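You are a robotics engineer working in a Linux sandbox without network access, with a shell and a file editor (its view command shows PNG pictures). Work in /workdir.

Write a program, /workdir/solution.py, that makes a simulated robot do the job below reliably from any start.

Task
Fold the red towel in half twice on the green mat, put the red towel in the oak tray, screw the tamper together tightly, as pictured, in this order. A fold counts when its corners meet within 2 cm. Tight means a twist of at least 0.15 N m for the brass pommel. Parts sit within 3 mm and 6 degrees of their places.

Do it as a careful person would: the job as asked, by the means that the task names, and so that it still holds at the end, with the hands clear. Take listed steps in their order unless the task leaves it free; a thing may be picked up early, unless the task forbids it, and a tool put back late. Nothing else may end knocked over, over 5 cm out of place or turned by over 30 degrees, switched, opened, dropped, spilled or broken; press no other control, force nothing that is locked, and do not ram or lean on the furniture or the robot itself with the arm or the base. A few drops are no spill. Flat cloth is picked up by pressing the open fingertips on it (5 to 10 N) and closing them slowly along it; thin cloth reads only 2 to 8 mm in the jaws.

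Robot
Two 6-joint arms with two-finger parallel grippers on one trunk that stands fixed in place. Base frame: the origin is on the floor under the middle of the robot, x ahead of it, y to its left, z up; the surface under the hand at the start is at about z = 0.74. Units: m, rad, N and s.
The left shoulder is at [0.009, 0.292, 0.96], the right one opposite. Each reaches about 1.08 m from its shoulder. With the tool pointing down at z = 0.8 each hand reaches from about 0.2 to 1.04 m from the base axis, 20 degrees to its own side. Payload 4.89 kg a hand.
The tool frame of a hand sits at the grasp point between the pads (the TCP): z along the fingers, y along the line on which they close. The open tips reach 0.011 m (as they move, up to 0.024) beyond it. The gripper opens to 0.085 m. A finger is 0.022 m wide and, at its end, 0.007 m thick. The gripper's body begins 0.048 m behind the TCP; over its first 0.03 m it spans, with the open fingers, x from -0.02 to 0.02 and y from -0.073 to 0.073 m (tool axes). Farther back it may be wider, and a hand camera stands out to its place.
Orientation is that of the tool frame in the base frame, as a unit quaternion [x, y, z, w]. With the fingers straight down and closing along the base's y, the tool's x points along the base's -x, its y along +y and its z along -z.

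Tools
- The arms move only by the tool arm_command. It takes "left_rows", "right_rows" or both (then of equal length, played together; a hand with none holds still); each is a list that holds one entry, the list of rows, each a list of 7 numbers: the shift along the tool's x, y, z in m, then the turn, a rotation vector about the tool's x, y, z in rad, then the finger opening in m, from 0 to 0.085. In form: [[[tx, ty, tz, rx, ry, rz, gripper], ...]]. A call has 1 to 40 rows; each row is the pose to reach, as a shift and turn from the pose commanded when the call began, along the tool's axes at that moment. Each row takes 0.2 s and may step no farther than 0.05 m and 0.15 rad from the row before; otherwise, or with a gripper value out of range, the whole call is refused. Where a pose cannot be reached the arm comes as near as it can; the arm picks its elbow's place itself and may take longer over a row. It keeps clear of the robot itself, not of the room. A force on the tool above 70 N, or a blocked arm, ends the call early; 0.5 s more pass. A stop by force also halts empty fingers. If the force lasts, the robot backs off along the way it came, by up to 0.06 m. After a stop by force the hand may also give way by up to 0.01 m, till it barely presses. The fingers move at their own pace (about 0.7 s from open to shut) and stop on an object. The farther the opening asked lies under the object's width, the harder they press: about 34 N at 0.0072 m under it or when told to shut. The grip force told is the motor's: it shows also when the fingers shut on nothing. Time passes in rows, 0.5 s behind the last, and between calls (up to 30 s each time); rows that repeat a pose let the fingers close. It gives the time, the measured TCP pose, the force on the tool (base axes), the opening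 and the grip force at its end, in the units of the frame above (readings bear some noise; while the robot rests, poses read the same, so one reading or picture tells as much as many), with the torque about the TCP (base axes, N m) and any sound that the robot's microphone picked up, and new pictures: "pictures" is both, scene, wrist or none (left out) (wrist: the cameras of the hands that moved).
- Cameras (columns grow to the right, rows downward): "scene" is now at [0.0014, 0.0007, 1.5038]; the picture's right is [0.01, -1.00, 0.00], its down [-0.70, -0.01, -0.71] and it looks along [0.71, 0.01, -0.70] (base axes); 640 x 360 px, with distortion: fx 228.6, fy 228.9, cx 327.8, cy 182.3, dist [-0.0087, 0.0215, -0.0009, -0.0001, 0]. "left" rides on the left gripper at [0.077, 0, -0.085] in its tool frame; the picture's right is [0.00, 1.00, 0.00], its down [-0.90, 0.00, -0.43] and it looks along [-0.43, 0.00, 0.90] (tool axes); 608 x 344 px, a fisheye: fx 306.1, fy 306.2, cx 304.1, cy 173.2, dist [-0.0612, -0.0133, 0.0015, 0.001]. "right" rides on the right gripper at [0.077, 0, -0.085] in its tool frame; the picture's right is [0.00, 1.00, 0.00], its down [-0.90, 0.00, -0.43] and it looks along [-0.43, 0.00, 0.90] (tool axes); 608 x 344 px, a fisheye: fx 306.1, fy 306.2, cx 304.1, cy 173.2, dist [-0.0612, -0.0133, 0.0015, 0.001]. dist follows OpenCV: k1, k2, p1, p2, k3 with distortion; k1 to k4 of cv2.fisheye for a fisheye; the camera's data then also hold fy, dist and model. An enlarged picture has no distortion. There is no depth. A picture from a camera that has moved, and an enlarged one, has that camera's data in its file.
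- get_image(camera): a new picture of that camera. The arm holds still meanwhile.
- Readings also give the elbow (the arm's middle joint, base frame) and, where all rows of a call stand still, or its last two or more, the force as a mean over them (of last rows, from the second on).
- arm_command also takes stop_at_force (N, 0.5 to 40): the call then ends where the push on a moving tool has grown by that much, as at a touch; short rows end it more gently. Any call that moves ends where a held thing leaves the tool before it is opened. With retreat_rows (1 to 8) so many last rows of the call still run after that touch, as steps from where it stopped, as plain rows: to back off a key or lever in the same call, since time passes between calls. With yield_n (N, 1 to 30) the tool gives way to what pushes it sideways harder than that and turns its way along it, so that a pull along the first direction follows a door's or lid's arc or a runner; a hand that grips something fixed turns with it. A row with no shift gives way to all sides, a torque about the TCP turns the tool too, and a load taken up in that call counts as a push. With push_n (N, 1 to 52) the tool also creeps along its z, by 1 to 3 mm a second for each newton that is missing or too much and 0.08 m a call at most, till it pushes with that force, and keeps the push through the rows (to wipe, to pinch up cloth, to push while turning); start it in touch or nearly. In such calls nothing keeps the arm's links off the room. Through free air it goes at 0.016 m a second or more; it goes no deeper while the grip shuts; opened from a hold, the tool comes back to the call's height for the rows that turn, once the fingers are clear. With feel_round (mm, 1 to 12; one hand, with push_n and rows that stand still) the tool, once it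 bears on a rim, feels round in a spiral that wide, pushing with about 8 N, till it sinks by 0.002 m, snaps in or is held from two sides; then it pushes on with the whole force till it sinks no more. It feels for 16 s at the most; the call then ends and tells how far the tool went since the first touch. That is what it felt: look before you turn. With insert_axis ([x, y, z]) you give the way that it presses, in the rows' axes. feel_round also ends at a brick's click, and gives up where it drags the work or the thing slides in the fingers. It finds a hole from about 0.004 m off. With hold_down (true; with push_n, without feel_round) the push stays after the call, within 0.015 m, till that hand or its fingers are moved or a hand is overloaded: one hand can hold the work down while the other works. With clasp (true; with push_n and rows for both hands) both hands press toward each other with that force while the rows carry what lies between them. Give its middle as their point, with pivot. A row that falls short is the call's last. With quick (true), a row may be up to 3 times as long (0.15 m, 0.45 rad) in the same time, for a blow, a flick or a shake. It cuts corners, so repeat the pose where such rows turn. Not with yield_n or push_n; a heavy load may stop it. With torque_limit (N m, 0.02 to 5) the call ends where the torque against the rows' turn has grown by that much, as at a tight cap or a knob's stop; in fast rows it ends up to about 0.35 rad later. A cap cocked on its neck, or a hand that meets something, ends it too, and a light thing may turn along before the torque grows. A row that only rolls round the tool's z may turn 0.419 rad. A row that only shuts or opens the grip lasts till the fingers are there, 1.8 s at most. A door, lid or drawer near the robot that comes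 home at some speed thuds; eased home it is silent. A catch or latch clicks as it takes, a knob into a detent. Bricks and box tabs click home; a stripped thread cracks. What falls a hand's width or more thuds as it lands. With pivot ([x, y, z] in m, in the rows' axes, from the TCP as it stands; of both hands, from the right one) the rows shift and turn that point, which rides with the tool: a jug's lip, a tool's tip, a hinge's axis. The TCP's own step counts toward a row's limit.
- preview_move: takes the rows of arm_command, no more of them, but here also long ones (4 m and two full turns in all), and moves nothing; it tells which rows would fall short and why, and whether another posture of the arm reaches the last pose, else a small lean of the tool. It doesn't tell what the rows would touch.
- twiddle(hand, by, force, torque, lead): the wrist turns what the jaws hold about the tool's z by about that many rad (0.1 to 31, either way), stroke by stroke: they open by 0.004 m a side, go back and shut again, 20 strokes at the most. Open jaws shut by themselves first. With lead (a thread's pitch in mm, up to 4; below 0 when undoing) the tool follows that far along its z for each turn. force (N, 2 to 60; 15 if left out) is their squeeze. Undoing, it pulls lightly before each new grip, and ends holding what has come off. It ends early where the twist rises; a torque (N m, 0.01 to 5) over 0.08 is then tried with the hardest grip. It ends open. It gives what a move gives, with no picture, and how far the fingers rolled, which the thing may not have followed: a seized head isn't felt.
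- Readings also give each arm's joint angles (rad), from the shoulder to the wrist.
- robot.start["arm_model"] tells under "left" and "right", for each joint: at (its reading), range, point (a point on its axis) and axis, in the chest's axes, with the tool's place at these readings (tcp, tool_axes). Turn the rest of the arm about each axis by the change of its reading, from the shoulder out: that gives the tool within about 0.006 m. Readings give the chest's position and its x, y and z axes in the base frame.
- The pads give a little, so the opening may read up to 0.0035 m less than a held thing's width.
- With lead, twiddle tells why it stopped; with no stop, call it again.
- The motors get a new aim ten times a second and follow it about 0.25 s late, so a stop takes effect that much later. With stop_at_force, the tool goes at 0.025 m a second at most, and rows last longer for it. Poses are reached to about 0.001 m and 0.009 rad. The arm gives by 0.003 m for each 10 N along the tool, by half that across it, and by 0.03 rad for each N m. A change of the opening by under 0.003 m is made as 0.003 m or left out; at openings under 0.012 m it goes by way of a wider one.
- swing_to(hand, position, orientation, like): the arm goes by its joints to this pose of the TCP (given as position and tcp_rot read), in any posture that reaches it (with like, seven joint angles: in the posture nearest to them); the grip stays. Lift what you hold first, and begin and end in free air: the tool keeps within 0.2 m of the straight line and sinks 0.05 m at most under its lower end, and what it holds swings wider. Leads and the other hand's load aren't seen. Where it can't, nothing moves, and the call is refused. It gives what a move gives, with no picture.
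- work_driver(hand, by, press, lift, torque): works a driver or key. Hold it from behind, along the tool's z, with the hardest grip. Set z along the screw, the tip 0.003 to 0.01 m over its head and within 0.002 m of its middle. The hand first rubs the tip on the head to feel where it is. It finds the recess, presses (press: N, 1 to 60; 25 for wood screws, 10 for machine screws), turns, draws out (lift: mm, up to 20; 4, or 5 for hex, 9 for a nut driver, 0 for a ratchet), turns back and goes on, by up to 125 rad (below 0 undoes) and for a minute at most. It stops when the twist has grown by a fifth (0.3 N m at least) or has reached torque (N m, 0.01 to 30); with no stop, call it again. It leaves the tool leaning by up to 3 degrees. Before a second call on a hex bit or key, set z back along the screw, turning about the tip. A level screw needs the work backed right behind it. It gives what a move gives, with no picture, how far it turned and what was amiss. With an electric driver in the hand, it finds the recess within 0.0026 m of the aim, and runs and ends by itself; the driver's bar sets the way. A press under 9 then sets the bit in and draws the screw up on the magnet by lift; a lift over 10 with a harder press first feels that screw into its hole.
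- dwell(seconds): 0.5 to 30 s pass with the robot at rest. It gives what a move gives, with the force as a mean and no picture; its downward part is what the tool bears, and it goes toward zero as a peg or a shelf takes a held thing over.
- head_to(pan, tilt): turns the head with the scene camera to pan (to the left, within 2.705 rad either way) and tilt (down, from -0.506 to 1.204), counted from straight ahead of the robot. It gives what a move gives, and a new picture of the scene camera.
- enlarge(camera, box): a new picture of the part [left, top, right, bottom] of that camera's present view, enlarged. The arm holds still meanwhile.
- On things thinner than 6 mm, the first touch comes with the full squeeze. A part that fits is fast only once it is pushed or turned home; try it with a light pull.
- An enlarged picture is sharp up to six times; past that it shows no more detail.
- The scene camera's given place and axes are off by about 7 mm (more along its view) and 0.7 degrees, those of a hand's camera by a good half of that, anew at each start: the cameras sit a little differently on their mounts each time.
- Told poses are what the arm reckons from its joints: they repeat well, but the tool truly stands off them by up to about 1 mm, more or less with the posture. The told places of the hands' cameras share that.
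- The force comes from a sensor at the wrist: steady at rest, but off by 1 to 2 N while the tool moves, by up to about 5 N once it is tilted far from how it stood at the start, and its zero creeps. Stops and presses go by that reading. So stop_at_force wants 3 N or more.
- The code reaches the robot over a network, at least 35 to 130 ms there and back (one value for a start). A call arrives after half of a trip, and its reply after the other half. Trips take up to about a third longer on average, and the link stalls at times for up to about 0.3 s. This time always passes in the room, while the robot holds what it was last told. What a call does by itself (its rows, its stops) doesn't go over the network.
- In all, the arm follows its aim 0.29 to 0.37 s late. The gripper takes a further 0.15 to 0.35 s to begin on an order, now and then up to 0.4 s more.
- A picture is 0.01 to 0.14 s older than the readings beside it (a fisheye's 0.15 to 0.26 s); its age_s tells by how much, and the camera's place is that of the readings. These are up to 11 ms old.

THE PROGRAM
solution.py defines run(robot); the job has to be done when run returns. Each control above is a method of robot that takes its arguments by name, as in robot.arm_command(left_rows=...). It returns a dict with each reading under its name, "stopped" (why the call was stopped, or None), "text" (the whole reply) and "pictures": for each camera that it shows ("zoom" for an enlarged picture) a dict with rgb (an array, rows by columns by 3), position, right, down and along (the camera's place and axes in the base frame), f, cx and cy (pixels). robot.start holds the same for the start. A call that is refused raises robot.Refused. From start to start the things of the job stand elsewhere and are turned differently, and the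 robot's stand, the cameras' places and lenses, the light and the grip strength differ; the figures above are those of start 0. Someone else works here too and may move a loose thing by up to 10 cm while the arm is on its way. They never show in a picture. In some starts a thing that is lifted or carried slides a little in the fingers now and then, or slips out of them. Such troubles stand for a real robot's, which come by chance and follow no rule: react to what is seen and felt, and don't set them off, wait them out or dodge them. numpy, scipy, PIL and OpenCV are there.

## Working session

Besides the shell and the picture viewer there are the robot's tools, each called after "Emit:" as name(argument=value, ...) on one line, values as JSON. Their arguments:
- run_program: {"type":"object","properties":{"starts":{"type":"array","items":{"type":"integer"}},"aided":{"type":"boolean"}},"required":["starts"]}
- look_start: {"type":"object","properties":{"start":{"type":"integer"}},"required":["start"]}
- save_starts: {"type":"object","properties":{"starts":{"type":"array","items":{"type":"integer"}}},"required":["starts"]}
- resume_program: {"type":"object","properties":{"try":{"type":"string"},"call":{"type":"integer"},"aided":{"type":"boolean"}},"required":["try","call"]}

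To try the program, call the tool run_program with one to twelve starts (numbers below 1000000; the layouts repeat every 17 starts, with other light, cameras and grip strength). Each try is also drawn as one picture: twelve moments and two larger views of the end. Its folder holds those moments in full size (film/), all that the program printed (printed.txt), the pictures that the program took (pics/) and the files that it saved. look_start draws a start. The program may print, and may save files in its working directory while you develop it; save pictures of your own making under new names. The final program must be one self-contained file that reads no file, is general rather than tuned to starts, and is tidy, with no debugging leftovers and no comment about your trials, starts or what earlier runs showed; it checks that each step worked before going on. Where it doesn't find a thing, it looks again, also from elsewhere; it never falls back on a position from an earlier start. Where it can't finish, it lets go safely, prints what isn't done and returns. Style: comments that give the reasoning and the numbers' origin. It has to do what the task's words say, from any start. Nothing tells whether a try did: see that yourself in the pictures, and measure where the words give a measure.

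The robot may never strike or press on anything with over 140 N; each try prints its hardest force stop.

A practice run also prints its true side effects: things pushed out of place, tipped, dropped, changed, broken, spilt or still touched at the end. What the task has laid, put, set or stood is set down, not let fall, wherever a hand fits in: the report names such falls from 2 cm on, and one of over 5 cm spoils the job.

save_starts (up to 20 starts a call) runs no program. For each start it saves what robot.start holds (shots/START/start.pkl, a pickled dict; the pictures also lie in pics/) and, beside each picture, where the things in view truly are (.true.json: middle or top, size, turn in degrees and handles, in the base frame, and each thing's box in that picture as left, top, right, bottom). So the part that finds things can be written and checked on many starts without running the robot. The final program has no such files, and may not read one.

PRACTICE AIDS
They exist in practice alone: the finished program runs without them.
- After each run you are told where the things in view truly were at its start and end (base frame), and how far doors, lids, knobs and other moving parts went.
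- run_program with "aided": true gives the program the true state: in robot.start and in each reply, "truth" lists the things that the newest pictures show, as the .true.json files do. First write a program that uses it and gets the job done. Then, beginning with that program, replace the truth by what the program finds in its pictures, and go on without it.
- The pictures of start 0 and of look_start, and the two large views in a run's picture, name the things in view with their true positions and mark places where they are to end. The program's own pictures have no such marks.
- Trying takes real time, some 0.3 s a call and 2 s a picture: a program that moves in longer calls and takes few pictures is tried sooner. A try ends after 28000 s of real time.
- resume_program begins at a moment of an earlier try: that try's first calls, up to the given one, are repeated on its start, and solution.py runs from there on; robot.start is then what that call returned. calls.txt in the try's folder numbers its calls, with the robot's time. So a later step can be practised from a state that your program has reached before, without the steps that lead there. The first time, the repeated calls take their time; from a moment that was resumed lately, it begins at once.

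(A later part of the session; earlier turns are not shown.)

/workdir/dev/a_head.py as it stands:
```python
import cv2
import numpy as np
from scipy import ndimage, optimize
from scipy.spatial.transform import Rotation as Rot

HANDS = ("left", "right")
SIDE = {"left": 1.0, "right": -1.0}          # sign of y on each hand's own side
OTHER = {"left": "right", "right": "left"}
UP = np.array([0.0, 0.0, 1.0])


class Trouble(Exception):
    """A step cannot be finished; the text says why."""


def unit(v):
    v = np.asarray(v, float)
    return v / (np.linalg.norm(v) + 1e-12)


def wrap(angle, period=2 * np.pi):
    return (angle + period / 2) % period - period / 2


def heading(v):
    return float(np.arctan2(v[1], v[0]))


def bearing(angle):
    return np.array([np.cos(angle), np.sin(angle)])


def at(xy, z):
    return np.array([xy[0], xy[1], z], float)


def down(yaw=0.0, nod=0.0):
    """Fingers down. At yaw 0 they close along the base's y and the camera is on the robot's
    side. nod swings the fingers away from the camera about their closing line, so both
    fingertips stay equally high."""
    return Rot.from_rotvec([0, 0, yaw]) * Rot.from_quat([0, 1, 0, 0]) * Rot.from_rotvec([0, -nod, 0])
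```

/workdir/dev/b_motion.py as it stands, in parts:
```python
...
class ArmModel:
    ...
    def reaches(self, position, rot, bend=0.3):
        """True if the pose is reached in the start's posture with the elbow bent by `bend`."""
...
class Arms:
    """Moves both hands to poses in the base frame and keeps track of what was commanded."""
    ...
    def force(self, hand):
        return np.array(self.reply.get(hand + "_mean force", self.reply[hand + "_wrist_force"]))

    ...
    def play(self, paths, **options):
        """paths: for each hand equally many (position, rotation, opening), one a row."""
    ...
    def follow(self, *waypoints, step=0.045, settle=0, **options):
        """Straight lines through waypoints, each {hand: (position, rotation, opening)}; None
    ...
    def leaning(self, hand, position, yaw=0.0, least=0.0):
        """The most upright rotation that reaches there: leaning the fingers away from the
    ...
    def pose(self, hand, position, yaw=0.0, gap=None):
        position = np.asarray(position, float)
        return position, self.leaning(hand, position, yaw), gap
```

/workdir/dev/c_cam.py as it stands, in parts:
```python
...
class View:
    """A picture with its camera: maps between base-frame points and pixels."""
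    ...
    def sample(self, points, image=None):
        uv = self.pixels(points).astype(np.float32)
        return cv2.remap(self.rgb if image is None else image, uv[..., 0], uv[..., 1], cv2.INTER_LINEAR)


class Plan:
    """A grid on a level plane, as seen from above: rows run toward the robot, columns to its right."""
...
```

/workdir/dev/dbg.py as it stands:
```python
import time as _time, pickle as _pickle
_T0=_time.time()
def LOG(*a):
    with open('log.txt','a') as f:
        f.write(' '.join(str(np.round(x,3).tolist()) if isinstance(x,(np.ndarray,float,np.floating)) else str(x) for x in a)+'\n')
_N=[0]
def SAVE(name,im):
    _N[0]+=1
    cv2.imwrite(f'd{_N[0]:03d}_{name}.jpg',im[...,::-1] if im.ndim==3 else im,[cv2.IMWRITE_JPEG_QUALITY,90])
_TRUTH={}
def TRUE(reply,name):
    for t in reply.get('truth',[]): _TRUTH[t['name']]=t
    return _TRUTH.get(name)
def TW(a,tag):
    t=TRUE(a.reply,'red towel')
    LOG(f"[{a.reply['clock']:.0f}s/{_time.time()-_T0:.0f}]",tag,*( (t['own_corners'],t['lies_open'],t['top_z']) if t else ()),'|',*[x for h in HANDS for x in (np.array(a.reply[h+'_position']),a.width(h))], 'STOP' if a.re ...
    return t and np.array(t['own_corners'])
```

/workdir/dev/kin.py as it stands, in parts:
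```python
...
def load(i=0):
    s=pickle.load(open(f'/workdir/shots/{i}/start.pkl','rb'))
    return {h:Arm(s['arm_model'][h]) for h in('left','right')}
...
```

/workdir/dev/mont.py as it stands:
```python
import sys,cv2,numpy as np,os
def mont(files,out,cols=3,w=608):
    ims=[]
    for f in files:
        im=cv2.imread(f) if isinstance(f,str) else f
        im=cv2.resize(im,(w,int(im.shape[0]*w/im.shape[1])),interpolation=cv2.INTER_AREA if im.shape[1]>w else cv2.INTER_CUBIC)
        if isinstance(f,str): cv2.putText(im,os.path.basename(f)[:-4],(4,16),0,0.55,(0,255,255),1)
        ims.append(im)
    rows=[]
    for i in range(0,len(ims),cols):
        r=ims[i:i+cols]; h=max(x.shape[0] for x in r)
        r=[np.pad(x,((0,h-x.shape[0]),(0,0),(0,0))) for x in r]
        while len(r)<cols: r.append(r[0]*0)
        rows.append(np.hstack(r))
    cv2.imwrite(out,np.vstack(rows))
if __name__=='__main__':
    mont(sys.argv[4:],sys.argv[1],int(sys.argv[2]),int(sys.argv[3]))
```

Emit:
run_program(starts=[0,2,4,7,13,16], aided=true)

```text
start 0: the program ran to its end; ended at 103 s after 43 calls; force stops 0; side effects: none; picture: runs/005_start0/film.png
truly, at the start (base frame, m): red towel middle [0.752, -0.069, 0.759], its own corners [[0.696, -0.089, 0.743], [0.788, -0.161, 0.748], [0.823, -0.126, 0.743], [0.709, 0.045, 0.743]], 23% lying open; green mat top [0.795, -0.045, 0.742], turned -90.0 degrees; towel tray top [0.775, 0.306, 0.746], turned -90.0 degrees; tamping disc middle [0.908, -0.333, 0.777], turned -94.0 degrees; blue levelling collar middle [0.813, -0.302, 0.745], turned 6.0 degrees; walnut tamper grip middle [0.654, -0.443, 0.758], turned -44.0 degrees; brass pommel middle [0.731, -0.312, 0.749], turned -172.0 degrees; new seal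 middle [0.725, -0.453, 0.745], turned -90.0 degrees; cracked seal middle [0.81, -0.453, 0.745], turned -90.0 degrees; brass crown disc middle [0.705, -0.531, 0.745], turned -90.0 degrees; knurled nut middle [0.705, -0.603, 0.748], turned -90.0 degrees; yellow tray middle [0.77, -0.71, 0.751], turned -90.0 degrees; oak tray middle [0.775, 0.306, 0.754], turned -90.0 degrees
truly, at the end (base frame, m): red towel middle [0.768, 0.169, 0.756], its own corners [[0.787, 0.125, 0.743], [0.742, 0.068, 0.771], [0.79, 0.188, 0.769], [0.784, 0.151, 0.743]], 24% lying open; green mat top [0.795, -0.045, 0.742], turned -90.0 degrees; towel tray top [0.778, 0.315, 0.746], turned -93.0 degrees; tamping disc middle [0.908, -0.333, 0.777], turned -94.0 degrees; blue levelling collar middle [0.813, -0.302, 0.745], turned 6.0 degrees; walnut tamper grip middle [0.654, -0.443, 0.758], turned -44.0 degrees; brass pommel middle [0.758, -0.379, 0.749], turned 177.0 degrees; new seal middle [0.725, -0.453, 0.745], turned -90.0 degrees; cracked seal middle [0.81, -0.453, 0.745], turned -90.0 degrees; brass crown disc middle [0.705, -0.531, 0.745], turned -90.0 degrees; knurled nut middle [0.705, -0.603, 0.748], turned -90.0 degrees; yellow tray middle [0.77, -0.71, 0.751], turned -90.0 degrees; oak tray middle [0.778, 0.315, 0.754], turned -93.0 degrees; leaflet middle [1.15, -0.101, 0.873], turned -101.0 degrees

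start 2: the program crashed; ended at 76 s after 31 calls; force stops 0; side effects: bar towel is still touched; picture: runs/005_start2/film.png
truly, at the start (base frame, m): red towel middle [0.862, 0.061, 0.762], its own corners [[0.81, 0.041, 0.744], [0.916, -0.017, 0.745], [0.929, 0.005, 0.747], [0.796, 0.152, 0.743]], 20% lying open; green mat top [0.845, 0.005, 0.742], turned -90.0 degrees; towel tray top [0.814, 0.347, 0.746], turned -93.0 degrees; tamping disc middle [0.955, -0.303, 0.777], turned 157.0 degrees; blue levelling collar middle [0.877, -0.252, 0.745], turned -93.0 degrees; walnut tamper grip middle [0.72, -0.26, 0.758], turned -9.0 degrees; brass pommel middle [0.784, -0.312, 0.749], turned 55.0 degrees; oak tray middle [0.814, 0.347, 0.754], turned -93.0 degrees; new seal middle [0.775, -0.403, 0.745], turned -90.0 degrees; brass crown disc middle [0.755, -0.481, 0.745], turned -90.0 degrees; cracked seal middle [0.86, -0.403, 0.745], turned -90.0 degrees; knurled nut middle [0.755, -0.553, 0.748], turned -90.0 degrees
truly, at the end (base frame, m): red towel middle [0.863, -0.191, 0.756], its own corners [[0.771, -0.158, 0.746], [0.733, -0.242, 0.766], [0.932, -0.277, 0.744], [0.908, -0.043, 0.761]], 35% lying open; green mat top [0.845, 0.005, 0.742], turned -90.0 degrees; towel tray top [0.819, 0.362, 0.746], turned -96.0 degrees; tamping disc middle [0.955, -0.303, 0.777], turned 157.0 degrees; blue levelling collar middle [0.877, -0.252, 0.745], turned -93.0 degrees; walnut tamper grip middle [0.712, -0.262, 0.758], turned -4.0 degrees; brass pommel middle [0.784, -0.312, 0.749], turned 55.0 degrees; new seal middle [0.775, -0.403, 0.745], turned -90.0 degrees; cracked seal middle [0.86, -0.403, 0.745], turned -90.0 degrees; brass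 crown disc middle [0.755, -0.481, 0.745], turned -90.0 degrees; knurled nut middle [0.755, -0.553, 0.748], turned -90.0 degrees; oak tray middle [0.819, 0.362, 0.754], turned -96.0 degrees; yellow tray middle [0.82, -0.66, 0.751], turned -90.0 degrees
Traceback (most recent call last):
  File "solution.py", line 316, in run
    yl=pinch('left',C[k],inward(P,C[k]))
  File "solution.py", line 272, in pinch
    _,R,yaw,nod=best
    ^^^^^^^^^^^
TypeError: cannot unpack non-iterable NoneType object

start 4: the program crashed; ended at 64 s after 34 calls; force stops 0; side effects: bar towel is still touched; picture: runs/005_start4/film.png
truly, at the start (base frame, m): red towel middle [0.814, 0.034, 0.758], its own corners [[0.756, 0.031, 0.743], [0.75, -0.1, 0.745], [0.862, -0.028, 0.743], [0.876, 0.157, 0.743]], 29% lying open; green mat top [0.795, -0.045, 0.742], turned -90.0 degrees; towel tray top [0.862, 0.291, 0.746], turned -89.0 degrees; tamping disc middle [0.944, -0.343, 0.777], turned -36.0 degrees; blue levelling collar middle [0.841, -0.289, 0.745], turned -2.0 degrees; walnut tamper grip middle [0.728, -0.295, 0.758], turned -98.0 degrees; brass pommel middle [0.728, -0.355, 0.749], turned 122.0 degrees; new seal middle [0.725, -0.453, 0.745], turned -90.0 degrees; brass crown disc middle [0.705, -0.531, 0.745], turned -90.0 degrees; knurled nut middle [0.705, -0.603, 0.748], turned -90.0 degrees; cracked seal middle [0.81, -0.453, 0.745], turned -90.0 degrees
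truly, at the end (base frame, m): red towel middle [0.72, -0.085, 0.749], its own corners [[0.859, 0.035, 0.752], [0.677, -0.2, 0.743], [0.764, -0.195, 0.743], [0.7, 0.1, 0.744]], 49% lying open; green mat top [0.795, -0.045, 0.742], turned -90.0 degrees; towel tray top [0.862, 0.291, 0.746], turned -89.0 degrees; tamping disc middle [0.944, -0.343, 0.777], turned -36.0 degrees; blue levelling collar middle [0.841, -0.289, 0.745], turned -2.0 degrees; walnut tamper grip middle [0.728, -0.295, 0.758], turned -98.0 degrees; brass pommel middle [0.728, -0.355, 0.749], turned 122.0 degrees; new seal middle [0.725, -0.453, 0.745], turned -90.0 degrees; cracked seal middle [0.81, -0.453, 0.745], turned -90.0 degrees; brass crown disc middle [0.705, -0.531, 0.745], turned -90.0 degrees
Traceback (most recent call last):
  File "solution.py", line 316, in run
    yl=pinch('left',C[k],inward(P,C[k]))
  File "solution.py", line 278, in pinch
    a.play({h:[(p,R,w) for w in (gap,gap*.7,gap*.4,0,0)]},push_n=6); TW(a,'shut')
    ~~~~~~^^^^^^^^^^^^^^^^^^^^^^^^^^^^^^^^^^^^^^^^^^^^^^^^^^^^^^^^^
  File "solution.py", line 123, in play
    reply = self.robot.arm_command(**rows, **options)
Refused: row 1 steps farther than a row can; nothing moved

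start 7: the program ran to its end; ended at 92 s after 43 calls; force stops 0; side effects: none; picture: runs/005_start7/film.png
truly, at the start (base frame, m): red towel middle [0.746, 0.007, 0.762], its own corners [[0.693, -0.021, 0.743], [0.791, -0.085, 0.749], [0.799, -0.05, 0.743], [0.687, 0.12, 0.744]], 22% lying open; green mat top [0.745, 0.005, 0.742], turned -90.0 degrees; towel tray top [0.707, 0.329, 0.746], turned -93.0 degrees; tamping disc middle [0.657, -0.235, 0.777], turned -125.0 degrees; blue levelling collar middle [0.998, -0.165, 0.745], turned 75.0 degrees; walnut tamper grip middle [0.841, -0.295, 0.758], turned 47.0 degrees; brass pommel middle [0.597, -0.343, 0.749], turned -39.0 degrees; new seal middle [0.675, -0.403, 0.745], turned -90.0 degrees; cracked seal middle [0.76, -0.403, 0.745], turned -90.0 degrees; brass crown disc middle [0.655, -0.481, 0.745], turned -90.0 degrees; knurled nut middle [0.655, -0.553, 0.748], turned -90.0 degrees; oak tray middle [0.707, 0.329, 0.754], turned -93.0 degrees; yellow tray middle [0.72, -0.66, 0.751], turned -90.0 degrees
truly, at the end (base frame, m): red towel middle [0.663, 0.028, 0.752], its own corners [[0.638, 0.161, 0.757], [0.63, -0.164, 0.743], [0.756, 0.021, 0.743], [0.764, 0.171, 0.752]], 42% lying open; green mat top [0.745, 0.005, 0.742], turned -90.0 degrees; towel tray top [0.707, 0.331, 0.746], turned -93.0 degrees; tamping disc middle [0.653, -0.235, 0.777], turned -125.0 degrees; blue levelling collar middle [0.998, -0.165, 0.745], turned 75.0 degrees; walnut tamper grip middle [0.841, -0.295, 0.758], turned 47.0 degrees; brass pommel middle [0.597, -0.343, 0.749], turned -39.0 degrees; new seal middle [0.675, -0.403, 0.745], turned -90.0 degrees; cracked seal middle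 [0.76, -0.403, 0.745], turned -90.0 degrees; brass crown disc middle [0.655, -0.481, 0.745], turned -90.0 degrees; knurled nut middle [0.655, -0.553, 0.748], turned -90.0 degrees; oak tray middle [0.707, 0.331, 0.754], turned -93.0 degrees; leaflet middle [1.059, 0.101, 0.873], turned -89.0 degrees; yellow tray middle [0.72, -0.66, 0.751], turned -90.0 degrees

start 13: the program ran to its end; ended at 96 s after 43 calls; force stops 0; side effects: none; picture: runs/005_start13/film.png
truly, at the start (base frame, m): red towel middle [0.768, -0.094, 0.766], its own corners [[0.71, -0.116, 0.747], [0.8, -0.196, 0.75], [0.831, -0.125, 0.743], [0.717, 0.011, 0.743]], 20% lying open; green mat top [0.745, -0.095, 0.742], turned -90.0 degrees; towel tray top [0.715, 0.236, 0.746], turned -85.0 degrees; tamping disc middle [0.911, -0.353, 0.777], turned -77.0 degrees; blue levelling collar middle [0.708, -0.376, 0.745], turned 58.0 degrees; walnut tamper grip middle [0.837, -0.388, 0.758], turned 56.0 degrees; brass pommel middle [0.606, -0.437, 0.749], turned 25.0 degrees; oak tray middle [0.715, 0.236, 0.754], turned -85.0 degrees; new seal middle [0.675, -0.503, 0.745], turned -90.0 degrees; brass crown disc middle [0.655, -0.581, 0.745], turned -90.0 degrees; knurled nut middle [0.655, -0.653, 0.748], turned -90.0 degrees; cracked seal middle [0.76, -0.503, 0.745], turned -90.0 degrees; yellow tray middle [0.72, -0.76, 0.751], turned -90.0 degrees; leaflet middle [1.04, 0.007, 0.873], turned -79.0 degrees
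truly, at the end (base frame, m): red towel middle [0.741, -0.267, 0.752], its own corners [[0.813, -0.259, 0.746], [0.652, -0.325, 0.754], [0.844, -0.34, 0.773], [0.714, -0.103, 0.751]], 35% lying open; green mat top [0.745, -0.095, 0.742], turned -90.0 degrees; towel tray top [0.715, 0.236, 0.746], turned -85.0 degrees; tamping disc middle [0.911, -0.353, 0.777], turned -77.0 degrees; blue levelling collar middle [0.708, -0.376, 0.745], turned 58.0 degrees; walnut tamper grip middle [0.837, -0.388, 0.758], turned 56.0 degrees; brass pommel middle [0.606, -0.437, 0.749], turned 25.0 degrees; new seal middle [0.675, -0.503, 0.745], turned -90.0 degrees; cracked seal middle [0.76, -0.503, 0.745], turned -90.0 degrees; brass crown disc middle [0.655, -0.581, 0.745], turned -90.0 degrees; knurled nut middle [0.655, -0.653, 0.748], turned -90.0 degrees; leaflet middle [1.04, 0.007, 0.873], turned -79.0 degrees; oak tray middle [0.715, 0.236, 0.754], turned -85.0 degrees; yellow tray middle [0.72, -0.76, 0.751], turned -90.0 degrees

start 16: the program ran to its end; ended at 97 s after 43 calls; force stops 0; side effects: none; picture: runs/005_start16/film.png
truly, at the start (base frame, m): red towel middle [0.754, -0.129, 0.76], its own corners [[0.676, -0.143, 0.745], [0.76, -0.226, 0.747], [0.778, -0.225, 0.757], [0.77, -0.007, 0.743]], 22% lying open; green mat top [0.745, -0.095, 0.742], turned -90.0 degrees; towel tray top [0.764, 0.241, 0.746], turned -97.0 degrees; tamping disc middle [0.841, -0.33, 0.778], turned -97.0 degrees; blue levelling collar middle [0.943, -0.396, 0.745], turned -112.0 degrees; walnut tamper grip middle [0.656, -0.321, 0.759], turned -112.0 degrees; brass pommel middle [0.745, -0.381, 0.749], turned 24.0 degrees; new seal middle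 [0.675, -0.503, 0.745], turned -90.0 degrees; brass crown disc middle [0.655, -0.581, 0.745], turned -90.0 degrees; cracked seal middle [0.76, -0.503, 0.745], turned -90.0 degrees; oak tray middle [0.764, 0.241, 0.754], turned -97.0 degrees; knurled nut middle [0.655, -0.653, 0.748], turned -90.0 degrees
truly, at the end (base frame, m): red towel middle [0.718, 0.162, 0.763], its own corners [[0.761, 0.151, 0.744], [0.799, 0.091, 0.746], [0.683, 0.176, 0.741], [0.622, 0.188, 0.77]], 22% lying open; green mat top [0.745, -0.095, 0.742], turned -90.0 degrees; towel tray top [0.772, 0.265, 0.746], turned -102.0 degrees; tamping disc middle [0.841, -0.33, 0.778], turned -97.0 degrees; blue levelling collar middle [0.943, -0.396, 0.745], turned -112.0 degrees; walnut tamper grip middle [0.629, -0.335, 0.755], turned -55.0 degrees; brass pommel middle [0.745, -0.381, 0.749], turned 24.0 degrees; new seal middle [0.675, -0.503, 0.745], turned -90.0 degrees; cracked seal middle [0.76, -0.503, 0.745], turned -90.0 degrees; brass crown disc middle [0.655, -0.581, 0.745], turned -90.0 degrees; knurled nut middle [0.655, -0.653, 0.748], turned -90.0 degrees; yellow tray middle [0.72, -0.76, 0.751], turned -90.0 degrees; leaflet middle [1.1, -0.095, 0.873], turned -100.0 degrees; oak tray middle [0.772, 0.265, 0.754], turned -102.0 degrees
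```

```bash
cd /workdir; ls runs runs/005_start0; cat runs/005_start0/log.txt
```

```text
runs:
002_start0
003_start0
004_start11
004_start2
004_start4
004_start7
005_start0
005_start13
005_start16
005_start2
005_start4
005_start7

runs/005_start0:
calls.txt
d001_pile.jpg
d002_hang.jpg
d003_tip1.jpg
d004_hang.jpg
d005_tip2.jpg
d006_taut.jpg
d007_diag.jpg
d008_taut.jpg
d009_flat.jpg
film
film.png
log.txt
pics
printed.txt
solution.py
[0s/0] start [[0.696, -0.089, 0.743], [0.788, -0.161, 0.748], [0.823, -0.126, 0.743], [0.709, 0.045, 0.743]] 0.23 0.799 | [0.555, 0.079, 1.032] 0.085 [0.68, -0.384, 0.992] 0.085  
left pinch [0.761, 0.084] dir [-0.28, -0.96] yaw -0.284 nod 0
[6s/11] touch [[0.696, -0.089, 0.743], [0.788, -0.161, 0.748], [0.823, -0.126, 0.743], [0.709, 0.045, 0.743]] 0.23 0.799 | [0.757, 0.069, 0.769] 0.036 [0.695, -0.345, 0.962] 0.085 STOP 
[9s/22] shut [[0.696, -0.09, 0.743], [0.788, -0.161, 0.748], [0.822, -0.127, 0.743], [0.709, 0.046, 0.743]] 0.23 0.802 | [0.757, 0.068, 0.77] 0.0 [0.695, -0.345, 0.962] 0.085  
[10s/27] up [[0.696, -0.09, 0.743], [0.788, -0.162, 0.748], [0.822, -0.127, 0.743], [0.709, 0.045, 0.743]] 0.23 0.799 | [0.756, 0.069, 0.796] 0.0 [0.695, -0.345, 0.962] 0.085  
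   dist tip-corner [0.173, 0.235, 0.209, 0.061]
[14s/31] hang [[0.696, -0.09, 0.743], [0.788, -0.162, 0.748], [0.822, -0.127, 0.743], [0.709, 0.045, 0.743]] 0.23 0.799 | [0.765, -0.125, 1.172] 0.0 [0.695, -0.345, 0.962] 0.085  
low 0 len 0.429
[18s/36] laid [[0.696, -0.09, 0.743], [0.788, -0.162, 0.748], [0.822, -0.127, 0.743], [0.709, 0.045, 0.743]] 0.23 0.799 | [0.765, 0.165, 0.932] 0.0 [0.695, -0.345, 0.962] 0.085  
[20s/39] look [[0.696, -0.09, 0.743], [0.788, -0.162, 0.748], [0.822, -0.127, 0.743], [0.709, 0.045, 0.743]] 0.23 0.799 | [0.765, 0.165, 0.932] 0.0 [0.735, -0.125, 0.992] 0.085  
right pinch [0.696, -0.09, 0.743] dir [0.983, -0.183] yaw 1.387 nod 0
[24s/51] touch [[0.696, -0.091, 0.743], [0.771, -0.173, 0.756], [0.82, -0.128, 0.743], [0.709, 0.045, 0.743]] 0.22 0.791 | [0.765, 0.165, 0.931] 0.0 [0.705, -0.091, 0.773] 0.035 STOP 
[27s/59] shut [[0.696, -0.091, 0.742], [0.747, -0.182, 0.76], [0.792, -0.143, 0.757], [0.709, 0.045, 0.743]] 0.22 0.783 | [0.765, 0.165, 0.932] 0.0 [0.706, -0.091, 0.772] 0.002  
[28s/65] up [[0.696, -0.091, 0.743], [0.748, -0.186, 0.755], [0.794, -0.142, 0.748], [0.709, 0.045, 0.743]] 0.23 0.789 | [0.765, 0.165, 0.931] 0.0 [0.704, -0.092, 0.8] 0.002  
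   dist tip-corner [0.034, 0.106, 0.107, 0.141]
[32s/75] let go [[0.696, -0.091, 0.743], [0.748, -0.185, 0.755], [0.794, -0.142, 0.748], [0.709, 0.046, 0.743]] 0.23 0.789 | [0.695, 0.286, 0.992] 0.085 [0.704, -0.091, 0.8] 0.002  
[36s/90] hang [[0.82, 0.031, 0.895], [0.773, 0.085, 1.049], [0.741, 0.049, 1.079], [0.834, 0.039, 0.912]] 0.11 1.189 | [0.696, 0.285, 0.992] 0.085 [0.764, 0.035, 1.203] 0.002  
low 0 len 0.307
[41s/109] laid [[0.806, 0.0, 0.752], [0.741, -0.13, 0.744], [0.727, -0.174, 0.743], [0.824, -0.002, 0.743]] 0.26 0.795 | [0.696, 0.285, 0.992] 0.085 [0.766, -0.254, 0.81] 0.002  
[43s/117] look [[0.806, -0.001, 0.752], [0.741, -0.131, 0.744], [0.727, -0.175, 0.743], [0.824, -0.002, 0.743]] 0.26 0.794 | [0.735, 0.036, 0.993] 0.085 [0.765, -0.255, 0.81] 0.002  
left pinch [0.806, -0.001, 0.752] dir [-0.101, -0.995] yaw -0.102 nod 0
[46s/132] touch [[0.804, 0.002, 0.743], [0.742, -0.13, 0.746], [0.727, -0.175, 0.743], [0.825, -0.004, 0.743]] 0.26 0.792 | [0.805, -0.01, 0.769] 0.036 [0.765, -0.255, 0.81] 0.002 STOP 
[54s/160] shut [[0.802, 0.003, 0.743], [0.743, -0.129, 0.745], [0.727, -0.177, 0.743], [0.824, -0.003, 0.743]] 0.26 0.791 | [0.805, -0.012, 0.771] 0.007 [0.765, -0.255, 0.81] 0.002  
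[56s/169] up [[0.795, 0.004, 0.773], [0.746, -0.129, 0.745], [0.727, -0.177, 0.743], [0.817, 0.001, 0.743]] 0.26 0.795 | [0.804, -0.007, 0.796] 0.002 [0.765, -0.255, 0.81] 0.002  
   dist tip-corner [0.014, 0.138, 0.189, 0.032]
[58s/178] lifted [[0.816, 0.129, 0.992], [0.856, -0.044, 0.743], [0.855, -0.071, 0.743], [0.821, 0.15, 0.974]] 0.2 1.008 | [0.846, 0.116, 1.022] 0.002 [0.844, -0.204, 1.023] 0.0 STOP 
[63s/193] taut [[0.817, 0.219, 0.991], [0.846, 0.035, 0.743], [0.843, 0.009, 0.743], [0.847, 0.256, 0.97]] 0.22 1.008 | [0.846, 0.205, 1.022] 0.002 [0.844, -0.295, 1.023] 0.0  
span 0.5 [-0.1, 0.0, -1.2] [0.3, 1.0, 0.1]
[67s/212] laid diag [[0.664, 0.213, 0.761], [0.846, 0.035, 0.743], [0.842, 0.01, 0.743], [0.696, 0.218, 0.753]] 0.28 0.782 | [0.686, 0.201, 0.782] 0.002 [0.685, -0.29, 0.782] 0.0  
[72s/226] look [[0.662, 0.221, 0.753], [0.846, 0.035, 0.743], [0.842, 0.01, 0.743], [0.696, 0.23, 0.743]] 0.29 0.781 | [0.735, 0.036, 0.993] 0.085 [0.685, -0.291, 0.782] 0.0  
left pinch [0.846, 0.035, 0.743] dir [0.531, 0.847] yaw -0.56 nod 0
[76s/235] touch [[0.662, 0.221, 0.753], [0.846, 0.035, 0.743], [0.842, 0.01, 0.743], [0.696, 0.23, 0.743]] 0.29 0.781 | [0.85, 0.041, 0.77] 0.035 [0.685, -0.29, 0.782] 0.0 STOP 
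[83s/261] shut [[0.664, 0.222, 0.753], [0.846, 0.035, 0.742], [0.842, 0.01, 0.744], [0.698, 0.229, 0.744]] 0.28 0.782 | [0.85, 0.041, 0.771] 0.002 [0.685, -0.29, 0.782] 0.0  
[84s/268] up [[0.665, 0.222, 0.753], [0.846, 0.035, 0.743], [0.839, 0.009, 0.743], [0.699, 0.229, 0.744]] 0.29 0.787 | [0.85, 0.041, 0.797] 0.002 [0.685, -0.29, 0.782] 0.0  
   dist tip-corner [0.26, 0.031, 0.045, 0.243]
[87s/281] lifted [[0.768, 0.113, 0.743], [0.894, 0.054, 0.915], [0.925, 0.061, 0.962], [0.78, 0.149, 0.748]] 0.15 1.034 | [0.846, 0.077, 1.043] 0.002 [0.844, -0.164, 1.043] 0.0  
[92s/301] taut [[0.77, 0.129, 0.743], [0.893, 0.143, 0.914], [0.921, 0.146, 0.959], [0.782, 0.149, 0.743]] 0.14 1.032 | [0.845, 0.165, 1.041] 0.002 [0.845, -0.255, 1.042] 0.0  
span 0.419 [0.0, -0.5, -0.9] [-0.1, 0.8, 0.3]
[96s/323] laid flat [[0.787, 0.125, 0.743], [0.747, 0.076, 0.776], [0.76, 0.133, 0.783], [0.784, 0.151, 0.743]] 0.23 0.784 | [0.685, 0.16, 0.777] 0.002 [0.685, -0.251, 0.776] 0.0  
[103s/339] end [[0.787, 0.125, 0.743], [0.742, 0.068, 0.771], [0.79, 0.188, 0.769], [0.784, 0.151, 0.743]] 0.24 0.785 | [0.736, -0.044, 0.99] 0.085 [0.695, -0.345, 0.962] 0.085  
sides [0.026, 0.078, 0.129, 0.046]
```

```bash
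cd /workdir; cat > dev/short.py <<'EOF'
import sys,re
for f in sys.argv[1:]:
    print('==',f)
    out=[]
    for l in open(f):
        l=l.strip()
        m=re.match(r'\[(\d+)s/\d+\] (.*?) \[\[.*\]\] (\S+) \S+ \| \[.*?\] (\S+) \[.*?\] (\S+)(.*)',l)
        if m:
            if m[2] in('touch','look'): continue
            out.append(f'{m[1]}:{m[2]}({m[4]},{m[5]}{m[6].strip()})')
        elif 'dist tip' in l: out.append('d=%.3f'%min(eval(l[l.index('['):])))
        elif 'pinch' in l: out.append('\n  '+l.split()[0])
        else: out.append(l[:45])
    print(' '.join(out))
EOF
python3 dev/short.py runs/005_start{2,4,7,13,16}/log.txt; python3 dev/mont.py m.png 6 320 $(for s in 4 7 13 16; do ls runs/005_start$s/d00[2-7]*.jpg; done)
```

```text
== runs/005_start2/log.txt
0:start(0.085,0.085) 
  left 13:shut(0.005,0.085) 15:up(0.002,0.085) d=0.038 19:hang(0.002,0.085) low 1 len 0.367 23:laid(0.002,0.085) 
  right 36:shut(0.002,0.007) 38:up(0.002,0.003) d=0.009 42:let go(0.085,0.003) 46:hang(0.085,0.003) low 3 len 0.392 50:laid(0.085,0.002) 
  left 58:shut(0.0,0.002) 59:up(0.0,0.002) d=0.029 62:lifted(0.0,0.002) 66:taut(0.0,0.002) span 0.499 [0.3, 0.1, -0.4] [0.0, 0.2, -0.3] 70:laid diag(0.0,0.002)
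== runs/005_start4/log.txt
0:start(0.085,0.085) 
  left 8:shut(0.0,0.085) 10:up(0.0,0.085) d=0.049 14:hang(0.0,0.085) low 0 len 0.429 17:laid(0.0,0.085) 
  right 26:shut(0.0,0.002) 27:up(0.0,0.002) d=0.030 30:let go(0.085,0.002) 34:hang(0.085,0.002) low 3 len 0.343 38:laid(0.085,0.002) 
  left 47:shut(0.002,0.002) 48:up(0.002,0.002) d=0.002 50:lifted(0.002,0.002) 52:taut(0.002,0.002STOP) span 0.329 [-0.1, -2.9, 0.5] [0.6, 2.2, 0.5] 56:laid diag(0.002,0.002) 
  left
== runs/005_start7/log.txt
0:start(0.085,0.085) 
  left 13:shut(0.007,0.085) 15:up(0.002,0.085) d=0.050 19:hang(0.002,0.085) low 1 len 0.369 22:laid(0.002,0.085) 
  right 31:shut(0.002,0.002) 32:up(0.002,0.002) d=0.001 36:let go(0.085,0.002) 40:hang(0.085,0.002) low 3 len 0.433 43:laid(0.085,0.002) 
  left 52:shut(0.002,0.002) 53:up(0.002,0.002) d=0.001 55:lifted(0.002,0.002) 59:taut(0.002,0.002STOP) span 0.43 [0.0, -1.8, 0.1] [0.0, 2.2, -0.5] 62:laid diag(0.002,0.002) 
  left 75:shut(0.002,0.002) 76:up(0.002,0.002) d=0.001 79:lifted(0.001,0.002) 82:taut(0.002,0.002STOP) span 0.337 [-0.5, -1.9, 0.1] [0.0, 2.4, -0.3] 86:laid flat(0.001,0.002) 92:end(0.085,0.085) sides [0.126, 0.325, 0.224, 0.15]
== runs/005_start13/log.txt
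0:start(0.085,0.085) 
  left 13:shut(0.003,0.085) 14:up(0.003,0.085) d=0.038 17:hang(0.003,0.085) low 1 len 0.364 21:laid(0.003,0.085) 
  right 34:shut(0.003,0.006) 35:up(0.003,0.002) d=0.023 39:let go(0.085,0.002) 43:hang(0.085,0.002) low 3 len 0.399 47:laid(0.085,0.002) 
  left 57:shut(0.002,0.002) 58:up(0.001,0.002) d=0.005 61:lifted(0.001,0.002) 63:taut(0.001,0.002STOP) span 0.405 [0.0, -1.9, 0.4] [-0.3, 1.8, -0.4] 67:laid diag(0.001,0.002) 
  left 78:shut(0.0,0.002) 79:up(0.0,0.002) d=0.029 82:lifted(0.0,0.002) 86:taut(0.0,0.002) span 0.42 [-0.4, -0.7, 0.0] [-0.7, 0.6, 0.6] 91:laid flat(0.0,0.002) 96:end(0.085,0.085) sides [0.185, 0.174, 0.194, 0.271]
== runs/005_start16/log.txt
0:start(0.085,0.085) 
  left 13:shut(0.006,0.085) 14:up(0.002,0.085) d=0.042 18:hang(0.002,0.085) low 1 len 0.37 22:laid(0.002,0.085) 
  right 30:shut(0.002,0.0) 31:up(0.002,0.0) d=0.030 34:let go(0.085,0.0) 38:hang(0.085,0.0) low 3 len 0.46 41:laid(0.085,0.0) 
  left 50:shut(0.002,0.0) 51:up(0.002,0.0) d=0.033 54:lifted(0.002,0.0) 58:taut(0.002,0.0) span 0.5 [-0.2, 0.3, -0.4] [0.3, 0.1, 0.2] 63:laid diag(0.002,0.0) 
  left 75:shut(0.0,0.0) 76:up(0.0,0.0) d=0.042 80:lifted(0.0,0.0) 84:taut(0.0,0.0) span 0.42 [0.1, 0.1, 0.4] [0.5, 0.4, -0.3] 90:laid flat(0.0,0.0) 97:end(0.085,0.085) sides [0.146, 0.071, 0.144, 0.069]
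```

View /workdir/m.png

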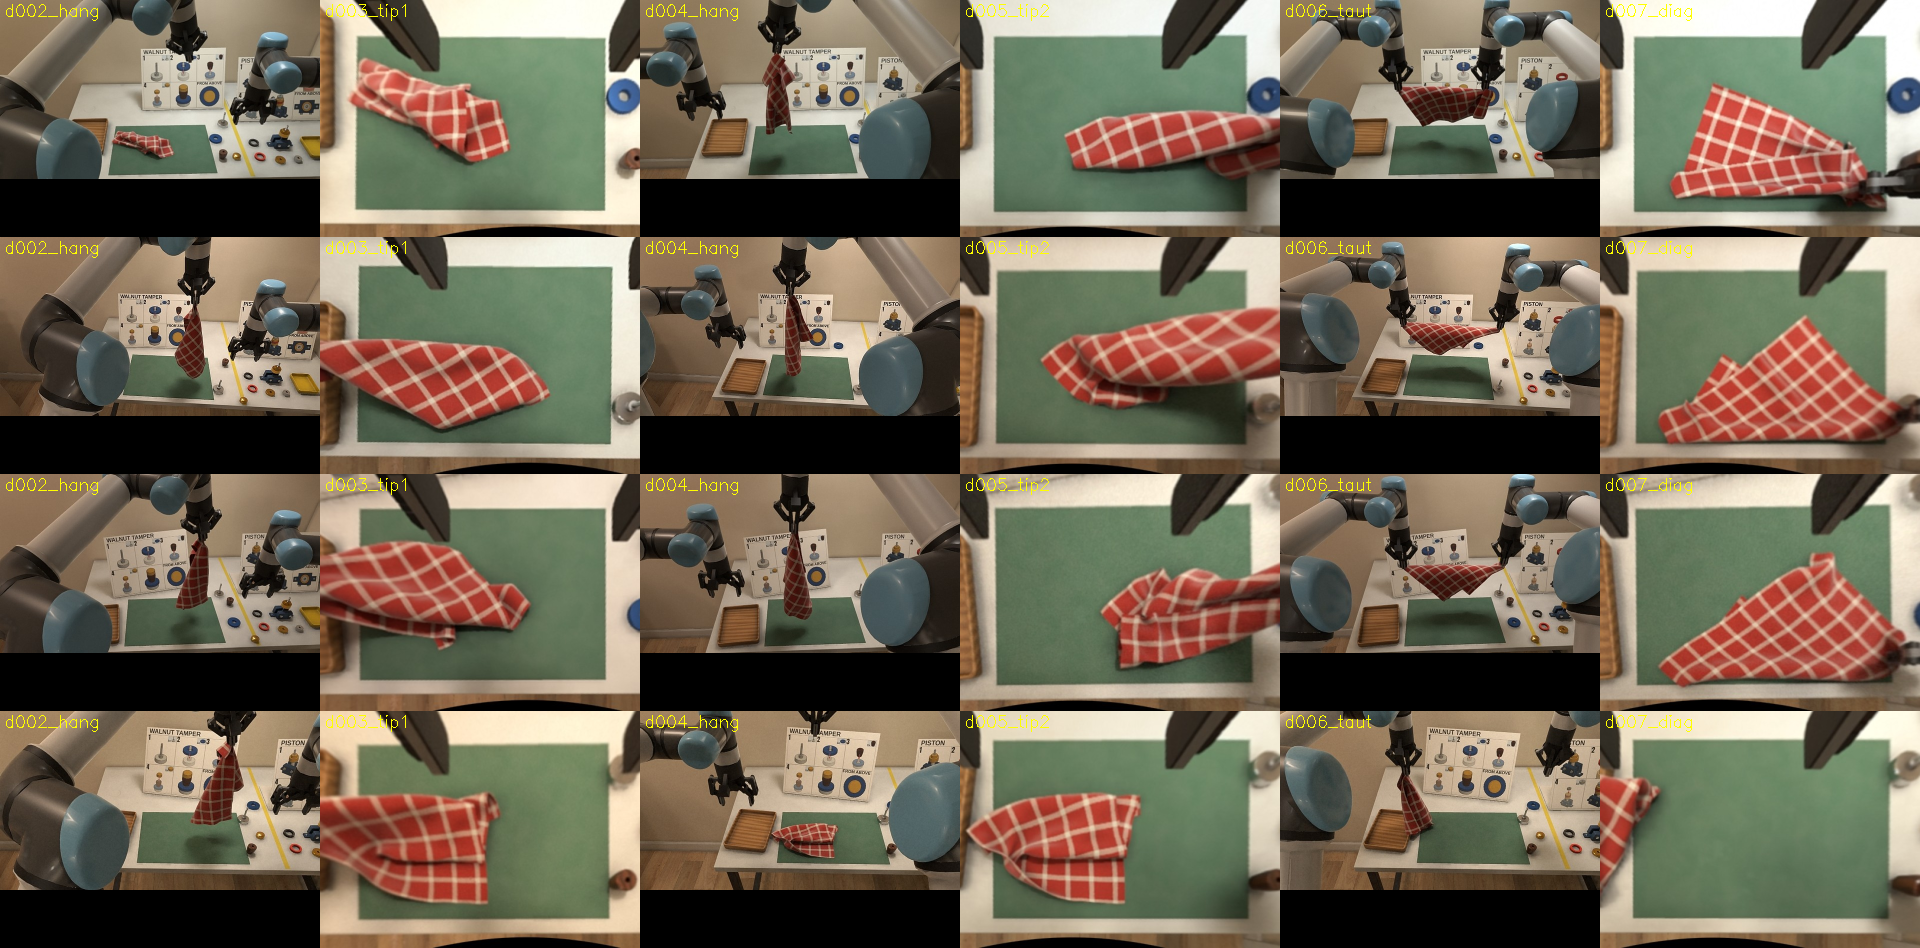

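```bash
cd /workdir; tail -12 runs/005_start7/log.txt | cut -c1-200; ls runs/005_start7/pics/*.png | xargs -n1 basename | tr '\n' ' '; python3 - <<'EOF'
import glob,sys
sys.path.insert(0,'dev')
from mont import mont
import cv2
fs=[]
for s in (7,16,13,2):
    L=sorted(glob.glob(f'runs/005_start{s}/pics/*.png'))[3:]
    L=[f for f in L if 'zoom' not in f]
    import json
    L=[f for f in L if json.load(open(f[:-3]+'json'))['position'][2]<0.9]
    L=(L+L[-1:]*8)[:8]
    fs+= [cv2.imread(f)[90:,130:480] for f in L]
mont(fs,'m.png',8,240)
mont(['runs/005_start7/d008_taut.jpg','runs/005_start7/d009_flat.jpg'],'m2.png',2,600)
EOF
```

```text
[68s/237] look [[0.748, 0.07, 0.746], [0.64, -0.208, 0.769], [0.815, -0.07, 0.744], [0.641, 0.178, 0.743]] 0.58 0.779 | [0.684, 0.085, 0.991] 0.085 [0.64, -0.207, 0.794] 0.002  
left pinch [0.748, 0.07, 0.746] dir [-0.952, -0.305] yaw -1.26 nod 0
[72s/254] touch [[0.748, 0.07, 0.744], [0.639, -0.208, 0.768], [0.815, -0.07, 0.744], [0.641, 0.178, 0.743]] 0.59 0.778 | [0.741, 0.067, 0.766] 0.036 [0.638, -0.207, 0.793] 0.002 STOP 
[75s/262] shut [[0.74, 0.068, 0.744], [0.64, -0.208, 0.769], [0.815, -0.07, 0.744], [0.641, 0.178, 0.743]] 0.58 0.779 | [0.74, 0.066, 0.767] 0.002 [0.639, -0.207, 0.794] 0.002  
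[76s/267] up [[0.741, 0.069, 0.769], [0.64, -0.208, 0.769], [0.815, -0.07, 0.744], [0.641, 0.178, 0.743]] 0.57 0.779 | [0.741, 0.068, 0.794] 0.002 [0.639, -0.207, 0.794] 0.002  
   dist tip-corner [0.001, 0.294, 0.159, 0.151]
[79s/279] lifted [[0.793, 0.125, 1.017], [0.796, -0.114, 1.017], [0.892, 0.025, 0.873], [0.769, 0.207, 0.868]] 0.33 1.027 | [0.794, 0.125, 1.042] 0.001 [0.796, -0.114, 1.042] 0.002  
[82s/291] taut [[0.794, 0.173, 1.018], [0.795, -0.163, 1.018], [0.809, 0.006, 0.887], [0.758, 0.176, 0.865]] 0.2 1.036 | [0.795, 0.174, 1.043] 0.002 [0.795, -0.163, 1.042] 0.002 STOP 
span 0.337 [-0.5, -1.9, 0.1] [0.0, 2.4, -0.3]
[86s/309] laid flat [[0.635, 0.169, 0.752], [0.635, -0.161, 0.754], [0.756, 0.022, 0.743], [0.763, 0.173, 0.751]] 0.42 0.771 | [0.636, 0.17, 0.777] 0.001 [0.635, -0.16, 0.778] 0.002  
[92s/322] end [[0.638, 0.161, 0.757], [0.63, -0.164, 0.743], [0.756, 0.021, 0.743], [0.764, 0.171, 0.752]] 0.42 0.77 | [0.684, 0.005, 0.992] 0.085 [0.646, -0.296, 0.962] 0.085  
sides [0.126, 0.325, 0.224, 0.15]
000_left.png 000_right.png 000_scene.png 002_left.png 003_left.png 008_left.png 011_zoom.png 013_right.png 015_right.png 019_right.png 024_zoom.png 026_left.png 028_left.png 032_left.png 036_zoom.png 041_left.png 042_left.png 046_left.png 051_zoom.png 057_left.png 
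```

View /workdir/m.png

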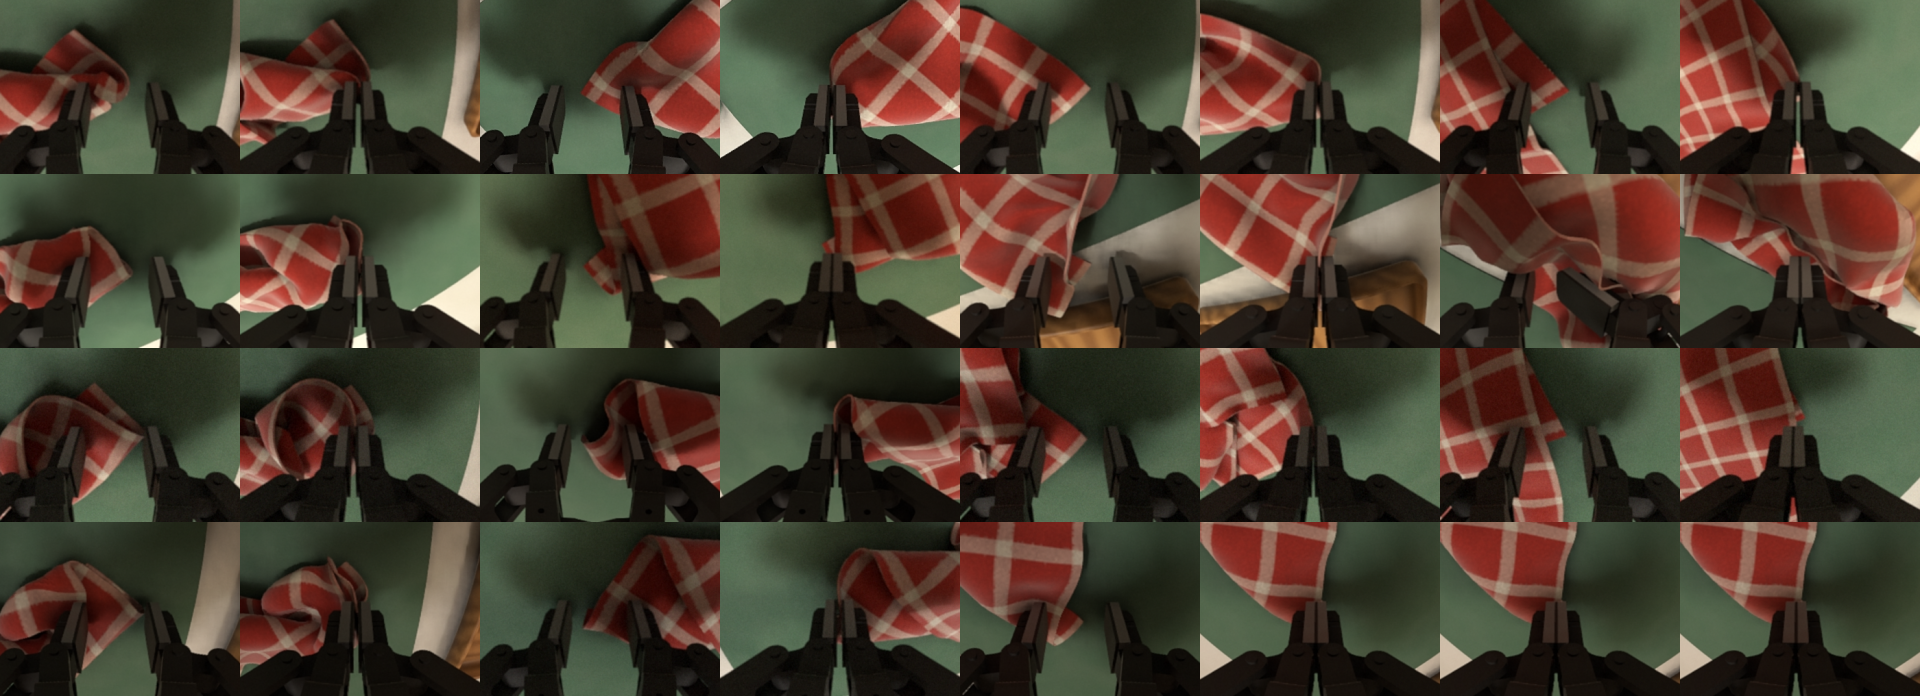

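View /workdir/m2.png

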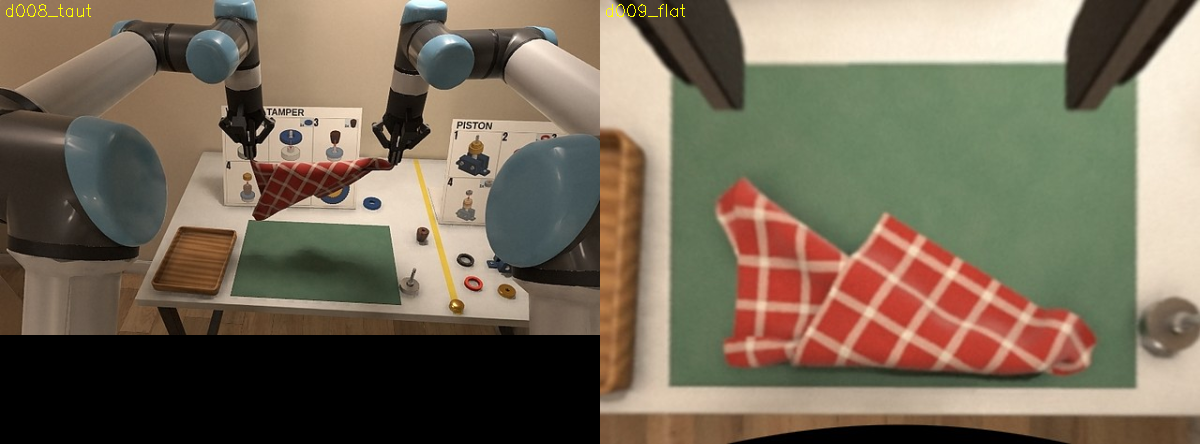

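```bash
cd /workdir; sed -n 28,35p runs/005_start7/calls.txt; cat > dev/exputil.py <<'EOF'
class X:
    def __init__(s,robot,M=None):
        s.robot=robot
        LOG('keys',[k for k in robot.start if not k.startswith(('left','right'))])
        s.a=Arms(robot); s.M=np.array(M if M is not None else TRUE(robot.start,'green mat')['top']); s.mx,s.my,s.Z=s.M
        s.plan=Plan(s.M,np.array([0.2,0.27]),s.Z+0.002)
    def look(s,h,tag):
        a=s.a
        w={h:a.pose(h,[s.mx-0.03,s.my,s.Z+0.27],0,0.085)}
        w[OTHER[h]]=a.pose(OTHER[h],[s.mx-0.1,s.my-SIDE[h]*0.3,s.Z+0.15],0,0.04)
        a.follow(w,settle=1)
        r=s.robot.get_image(camera=h); TRUE(r,'x')
        v=View(r['pictures'][h]); o=v.sample(s.plan.points); SAVE(tag,o)
        return TW(a,tag)
    def scene(s,tag):
        r=s.robot.enlarge(camera='scene',box=[260,80,400,215]); SAVE(tag,r['pictures']['zoom']['rgb'])
    def aim(s,h,c,d,inset):
        a=s.a; g=c[:2]+d*inset; best=None
        for dy in np.arange(-1.5,1.6,0.15):
            yaw=wrap(heading(d)-np.pi/2+dy,np.pi)
            for nod in (0,.1,.2,.3,.4,.5,.6):
                cost=abs(dy)+2*nod
                if best and cost>=best[0]: break
                R=down(yaw,nod)
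                if a.model[h].reaches(at(g,s.Z)-R.apply([0,0,0.024]),R) and a.model[h].reaches(at(g,s.Z+0.05)-R.apply([0,0,0.024]),R,0.15): best=(cost,R,yaw,nod); break
        _,R,yaw,nod=best
        LOG(h,'pinch',c,'dir',d,'yaw',yaw,'nod',nod)
        return at(g,s.Z+0.011*np.sin(nod))-R.apply([0,0,0.024]),R,yaw
    def pinch(s,T,inset=0.008,gap=0.035,push=6,pics='none'):
        a=s.a; P={h:s.aim(h,c,unit(d),inset) for h,(c,d) in T.items()}
        a.follow({h:(p+0.05*UP,R,gap) for h,(p,R,_) in P.items()},{h:(p+0.003*UP,R,gap) for h,(p,R,_) in P.items()},settle=1,pictures=pics)
        a.play({h:[(a.pos[h],a.rot[h],gap)]*4+[(a.pos[h],a.rot[h],w) for w in (gap*.6,0,0)] for h in P},push_n=push); TW(a,'shut')
        LOG('  force',*[a.force(h) for h in P])
        a.follow({h:(a.pos[h]+0.02*UP,None,0) for h in P},settle=1,pictures=pics); C=TW(a,'up')
        for h in P: LOG('   dist tip-corner',np.linalg.norm(C-s.tip(h),axis=1))
        return {h:P[h][2] for h in P}
    def tip(s,h): return s.a.pos[h]+s.a.rot[h].apply([0,0,0.024])
    def tp(s,h,p,yaw,gap=None):
        R=s.a.leaning(h,np.array(p)+0.024*UP,yaw)
        return np.array(p)-R.apply([0,0,0.024]),R,gap
    def both(s,x,half,z,yaw): return {h:s.tp(h,[x,s.my+SIDE[h]*half,s.Z+z],yaw[h]) for h in HANDS}
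    def release(s,hands,gap=0.025):
        a=s.a
        a.follow({h:(None,None,gap) for h in hands},settle=1); a.follow({h:(a.pos[h]+0.06*UP,None,None) for h in hands})
EOF
cat > dev/exp2.py <<'EOF'
def run(robot):
    s=X(robot,[0.745,0.005,0.742]); a=s.a; mx,my,Z=s.M
    s.release(['right'])
    C=s.look('left','diag')
    s.pinch({'left':(C[3],[0.3,-1]),'right':(C[2],[-1,0.15])})
    yaw={'left':-0.78,'right':0.78}
    a.follow(s.both(mx+0.03,0.14,0.28,yaw),step=0.035,settle=1); TW(a,'lifted')
    a.follow({h:(a.pos[h]+[0,SIDE[h]*0.05,0],None,None) for h in HANDS},step=0.005,stop_at_force=3); TW(a,'taut')
    half=(s.tip('left')[1]-s.tip('right')[1])/2-0.003
    a.follow(s.both(mx+0.135,half,0.265,yaw),settle=2); TW(a,'far'); s.scene('hang')
    L=0.25
    a.follow(*[s.both(mx+0.135-0.265*np.sin(t),half,0.008+(L-0.012)*np.cos(t)**1.15,yaw) for t in np.linspace(0.1,np.pi/2-1e-3,12)],step=0.04); TW(a,'laid')
    s.release(HANDS)
    C=s.look('left','flat')
    LOG('sides',np.linalg.norm(C-np.roll(C,1,0),axis=1))
    r=robot.enlarge(camera='left',box=[130,0,480,290])
EOF
cat dev/a_head.py dev/b_motion.py dev/c_cam.py dev/dbg.py dev/exputil.py dev/exp2.py > solution.py
```

```text
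28 62.5 s arm_command
29 64.7 s arm_command
30 65.9 s arm_command
31 67.9 s arm_command
32 70.9 s arm_command
33 72.2 s arm_command
34 74.8 s arm_command
35 76.0 s arm_command
```

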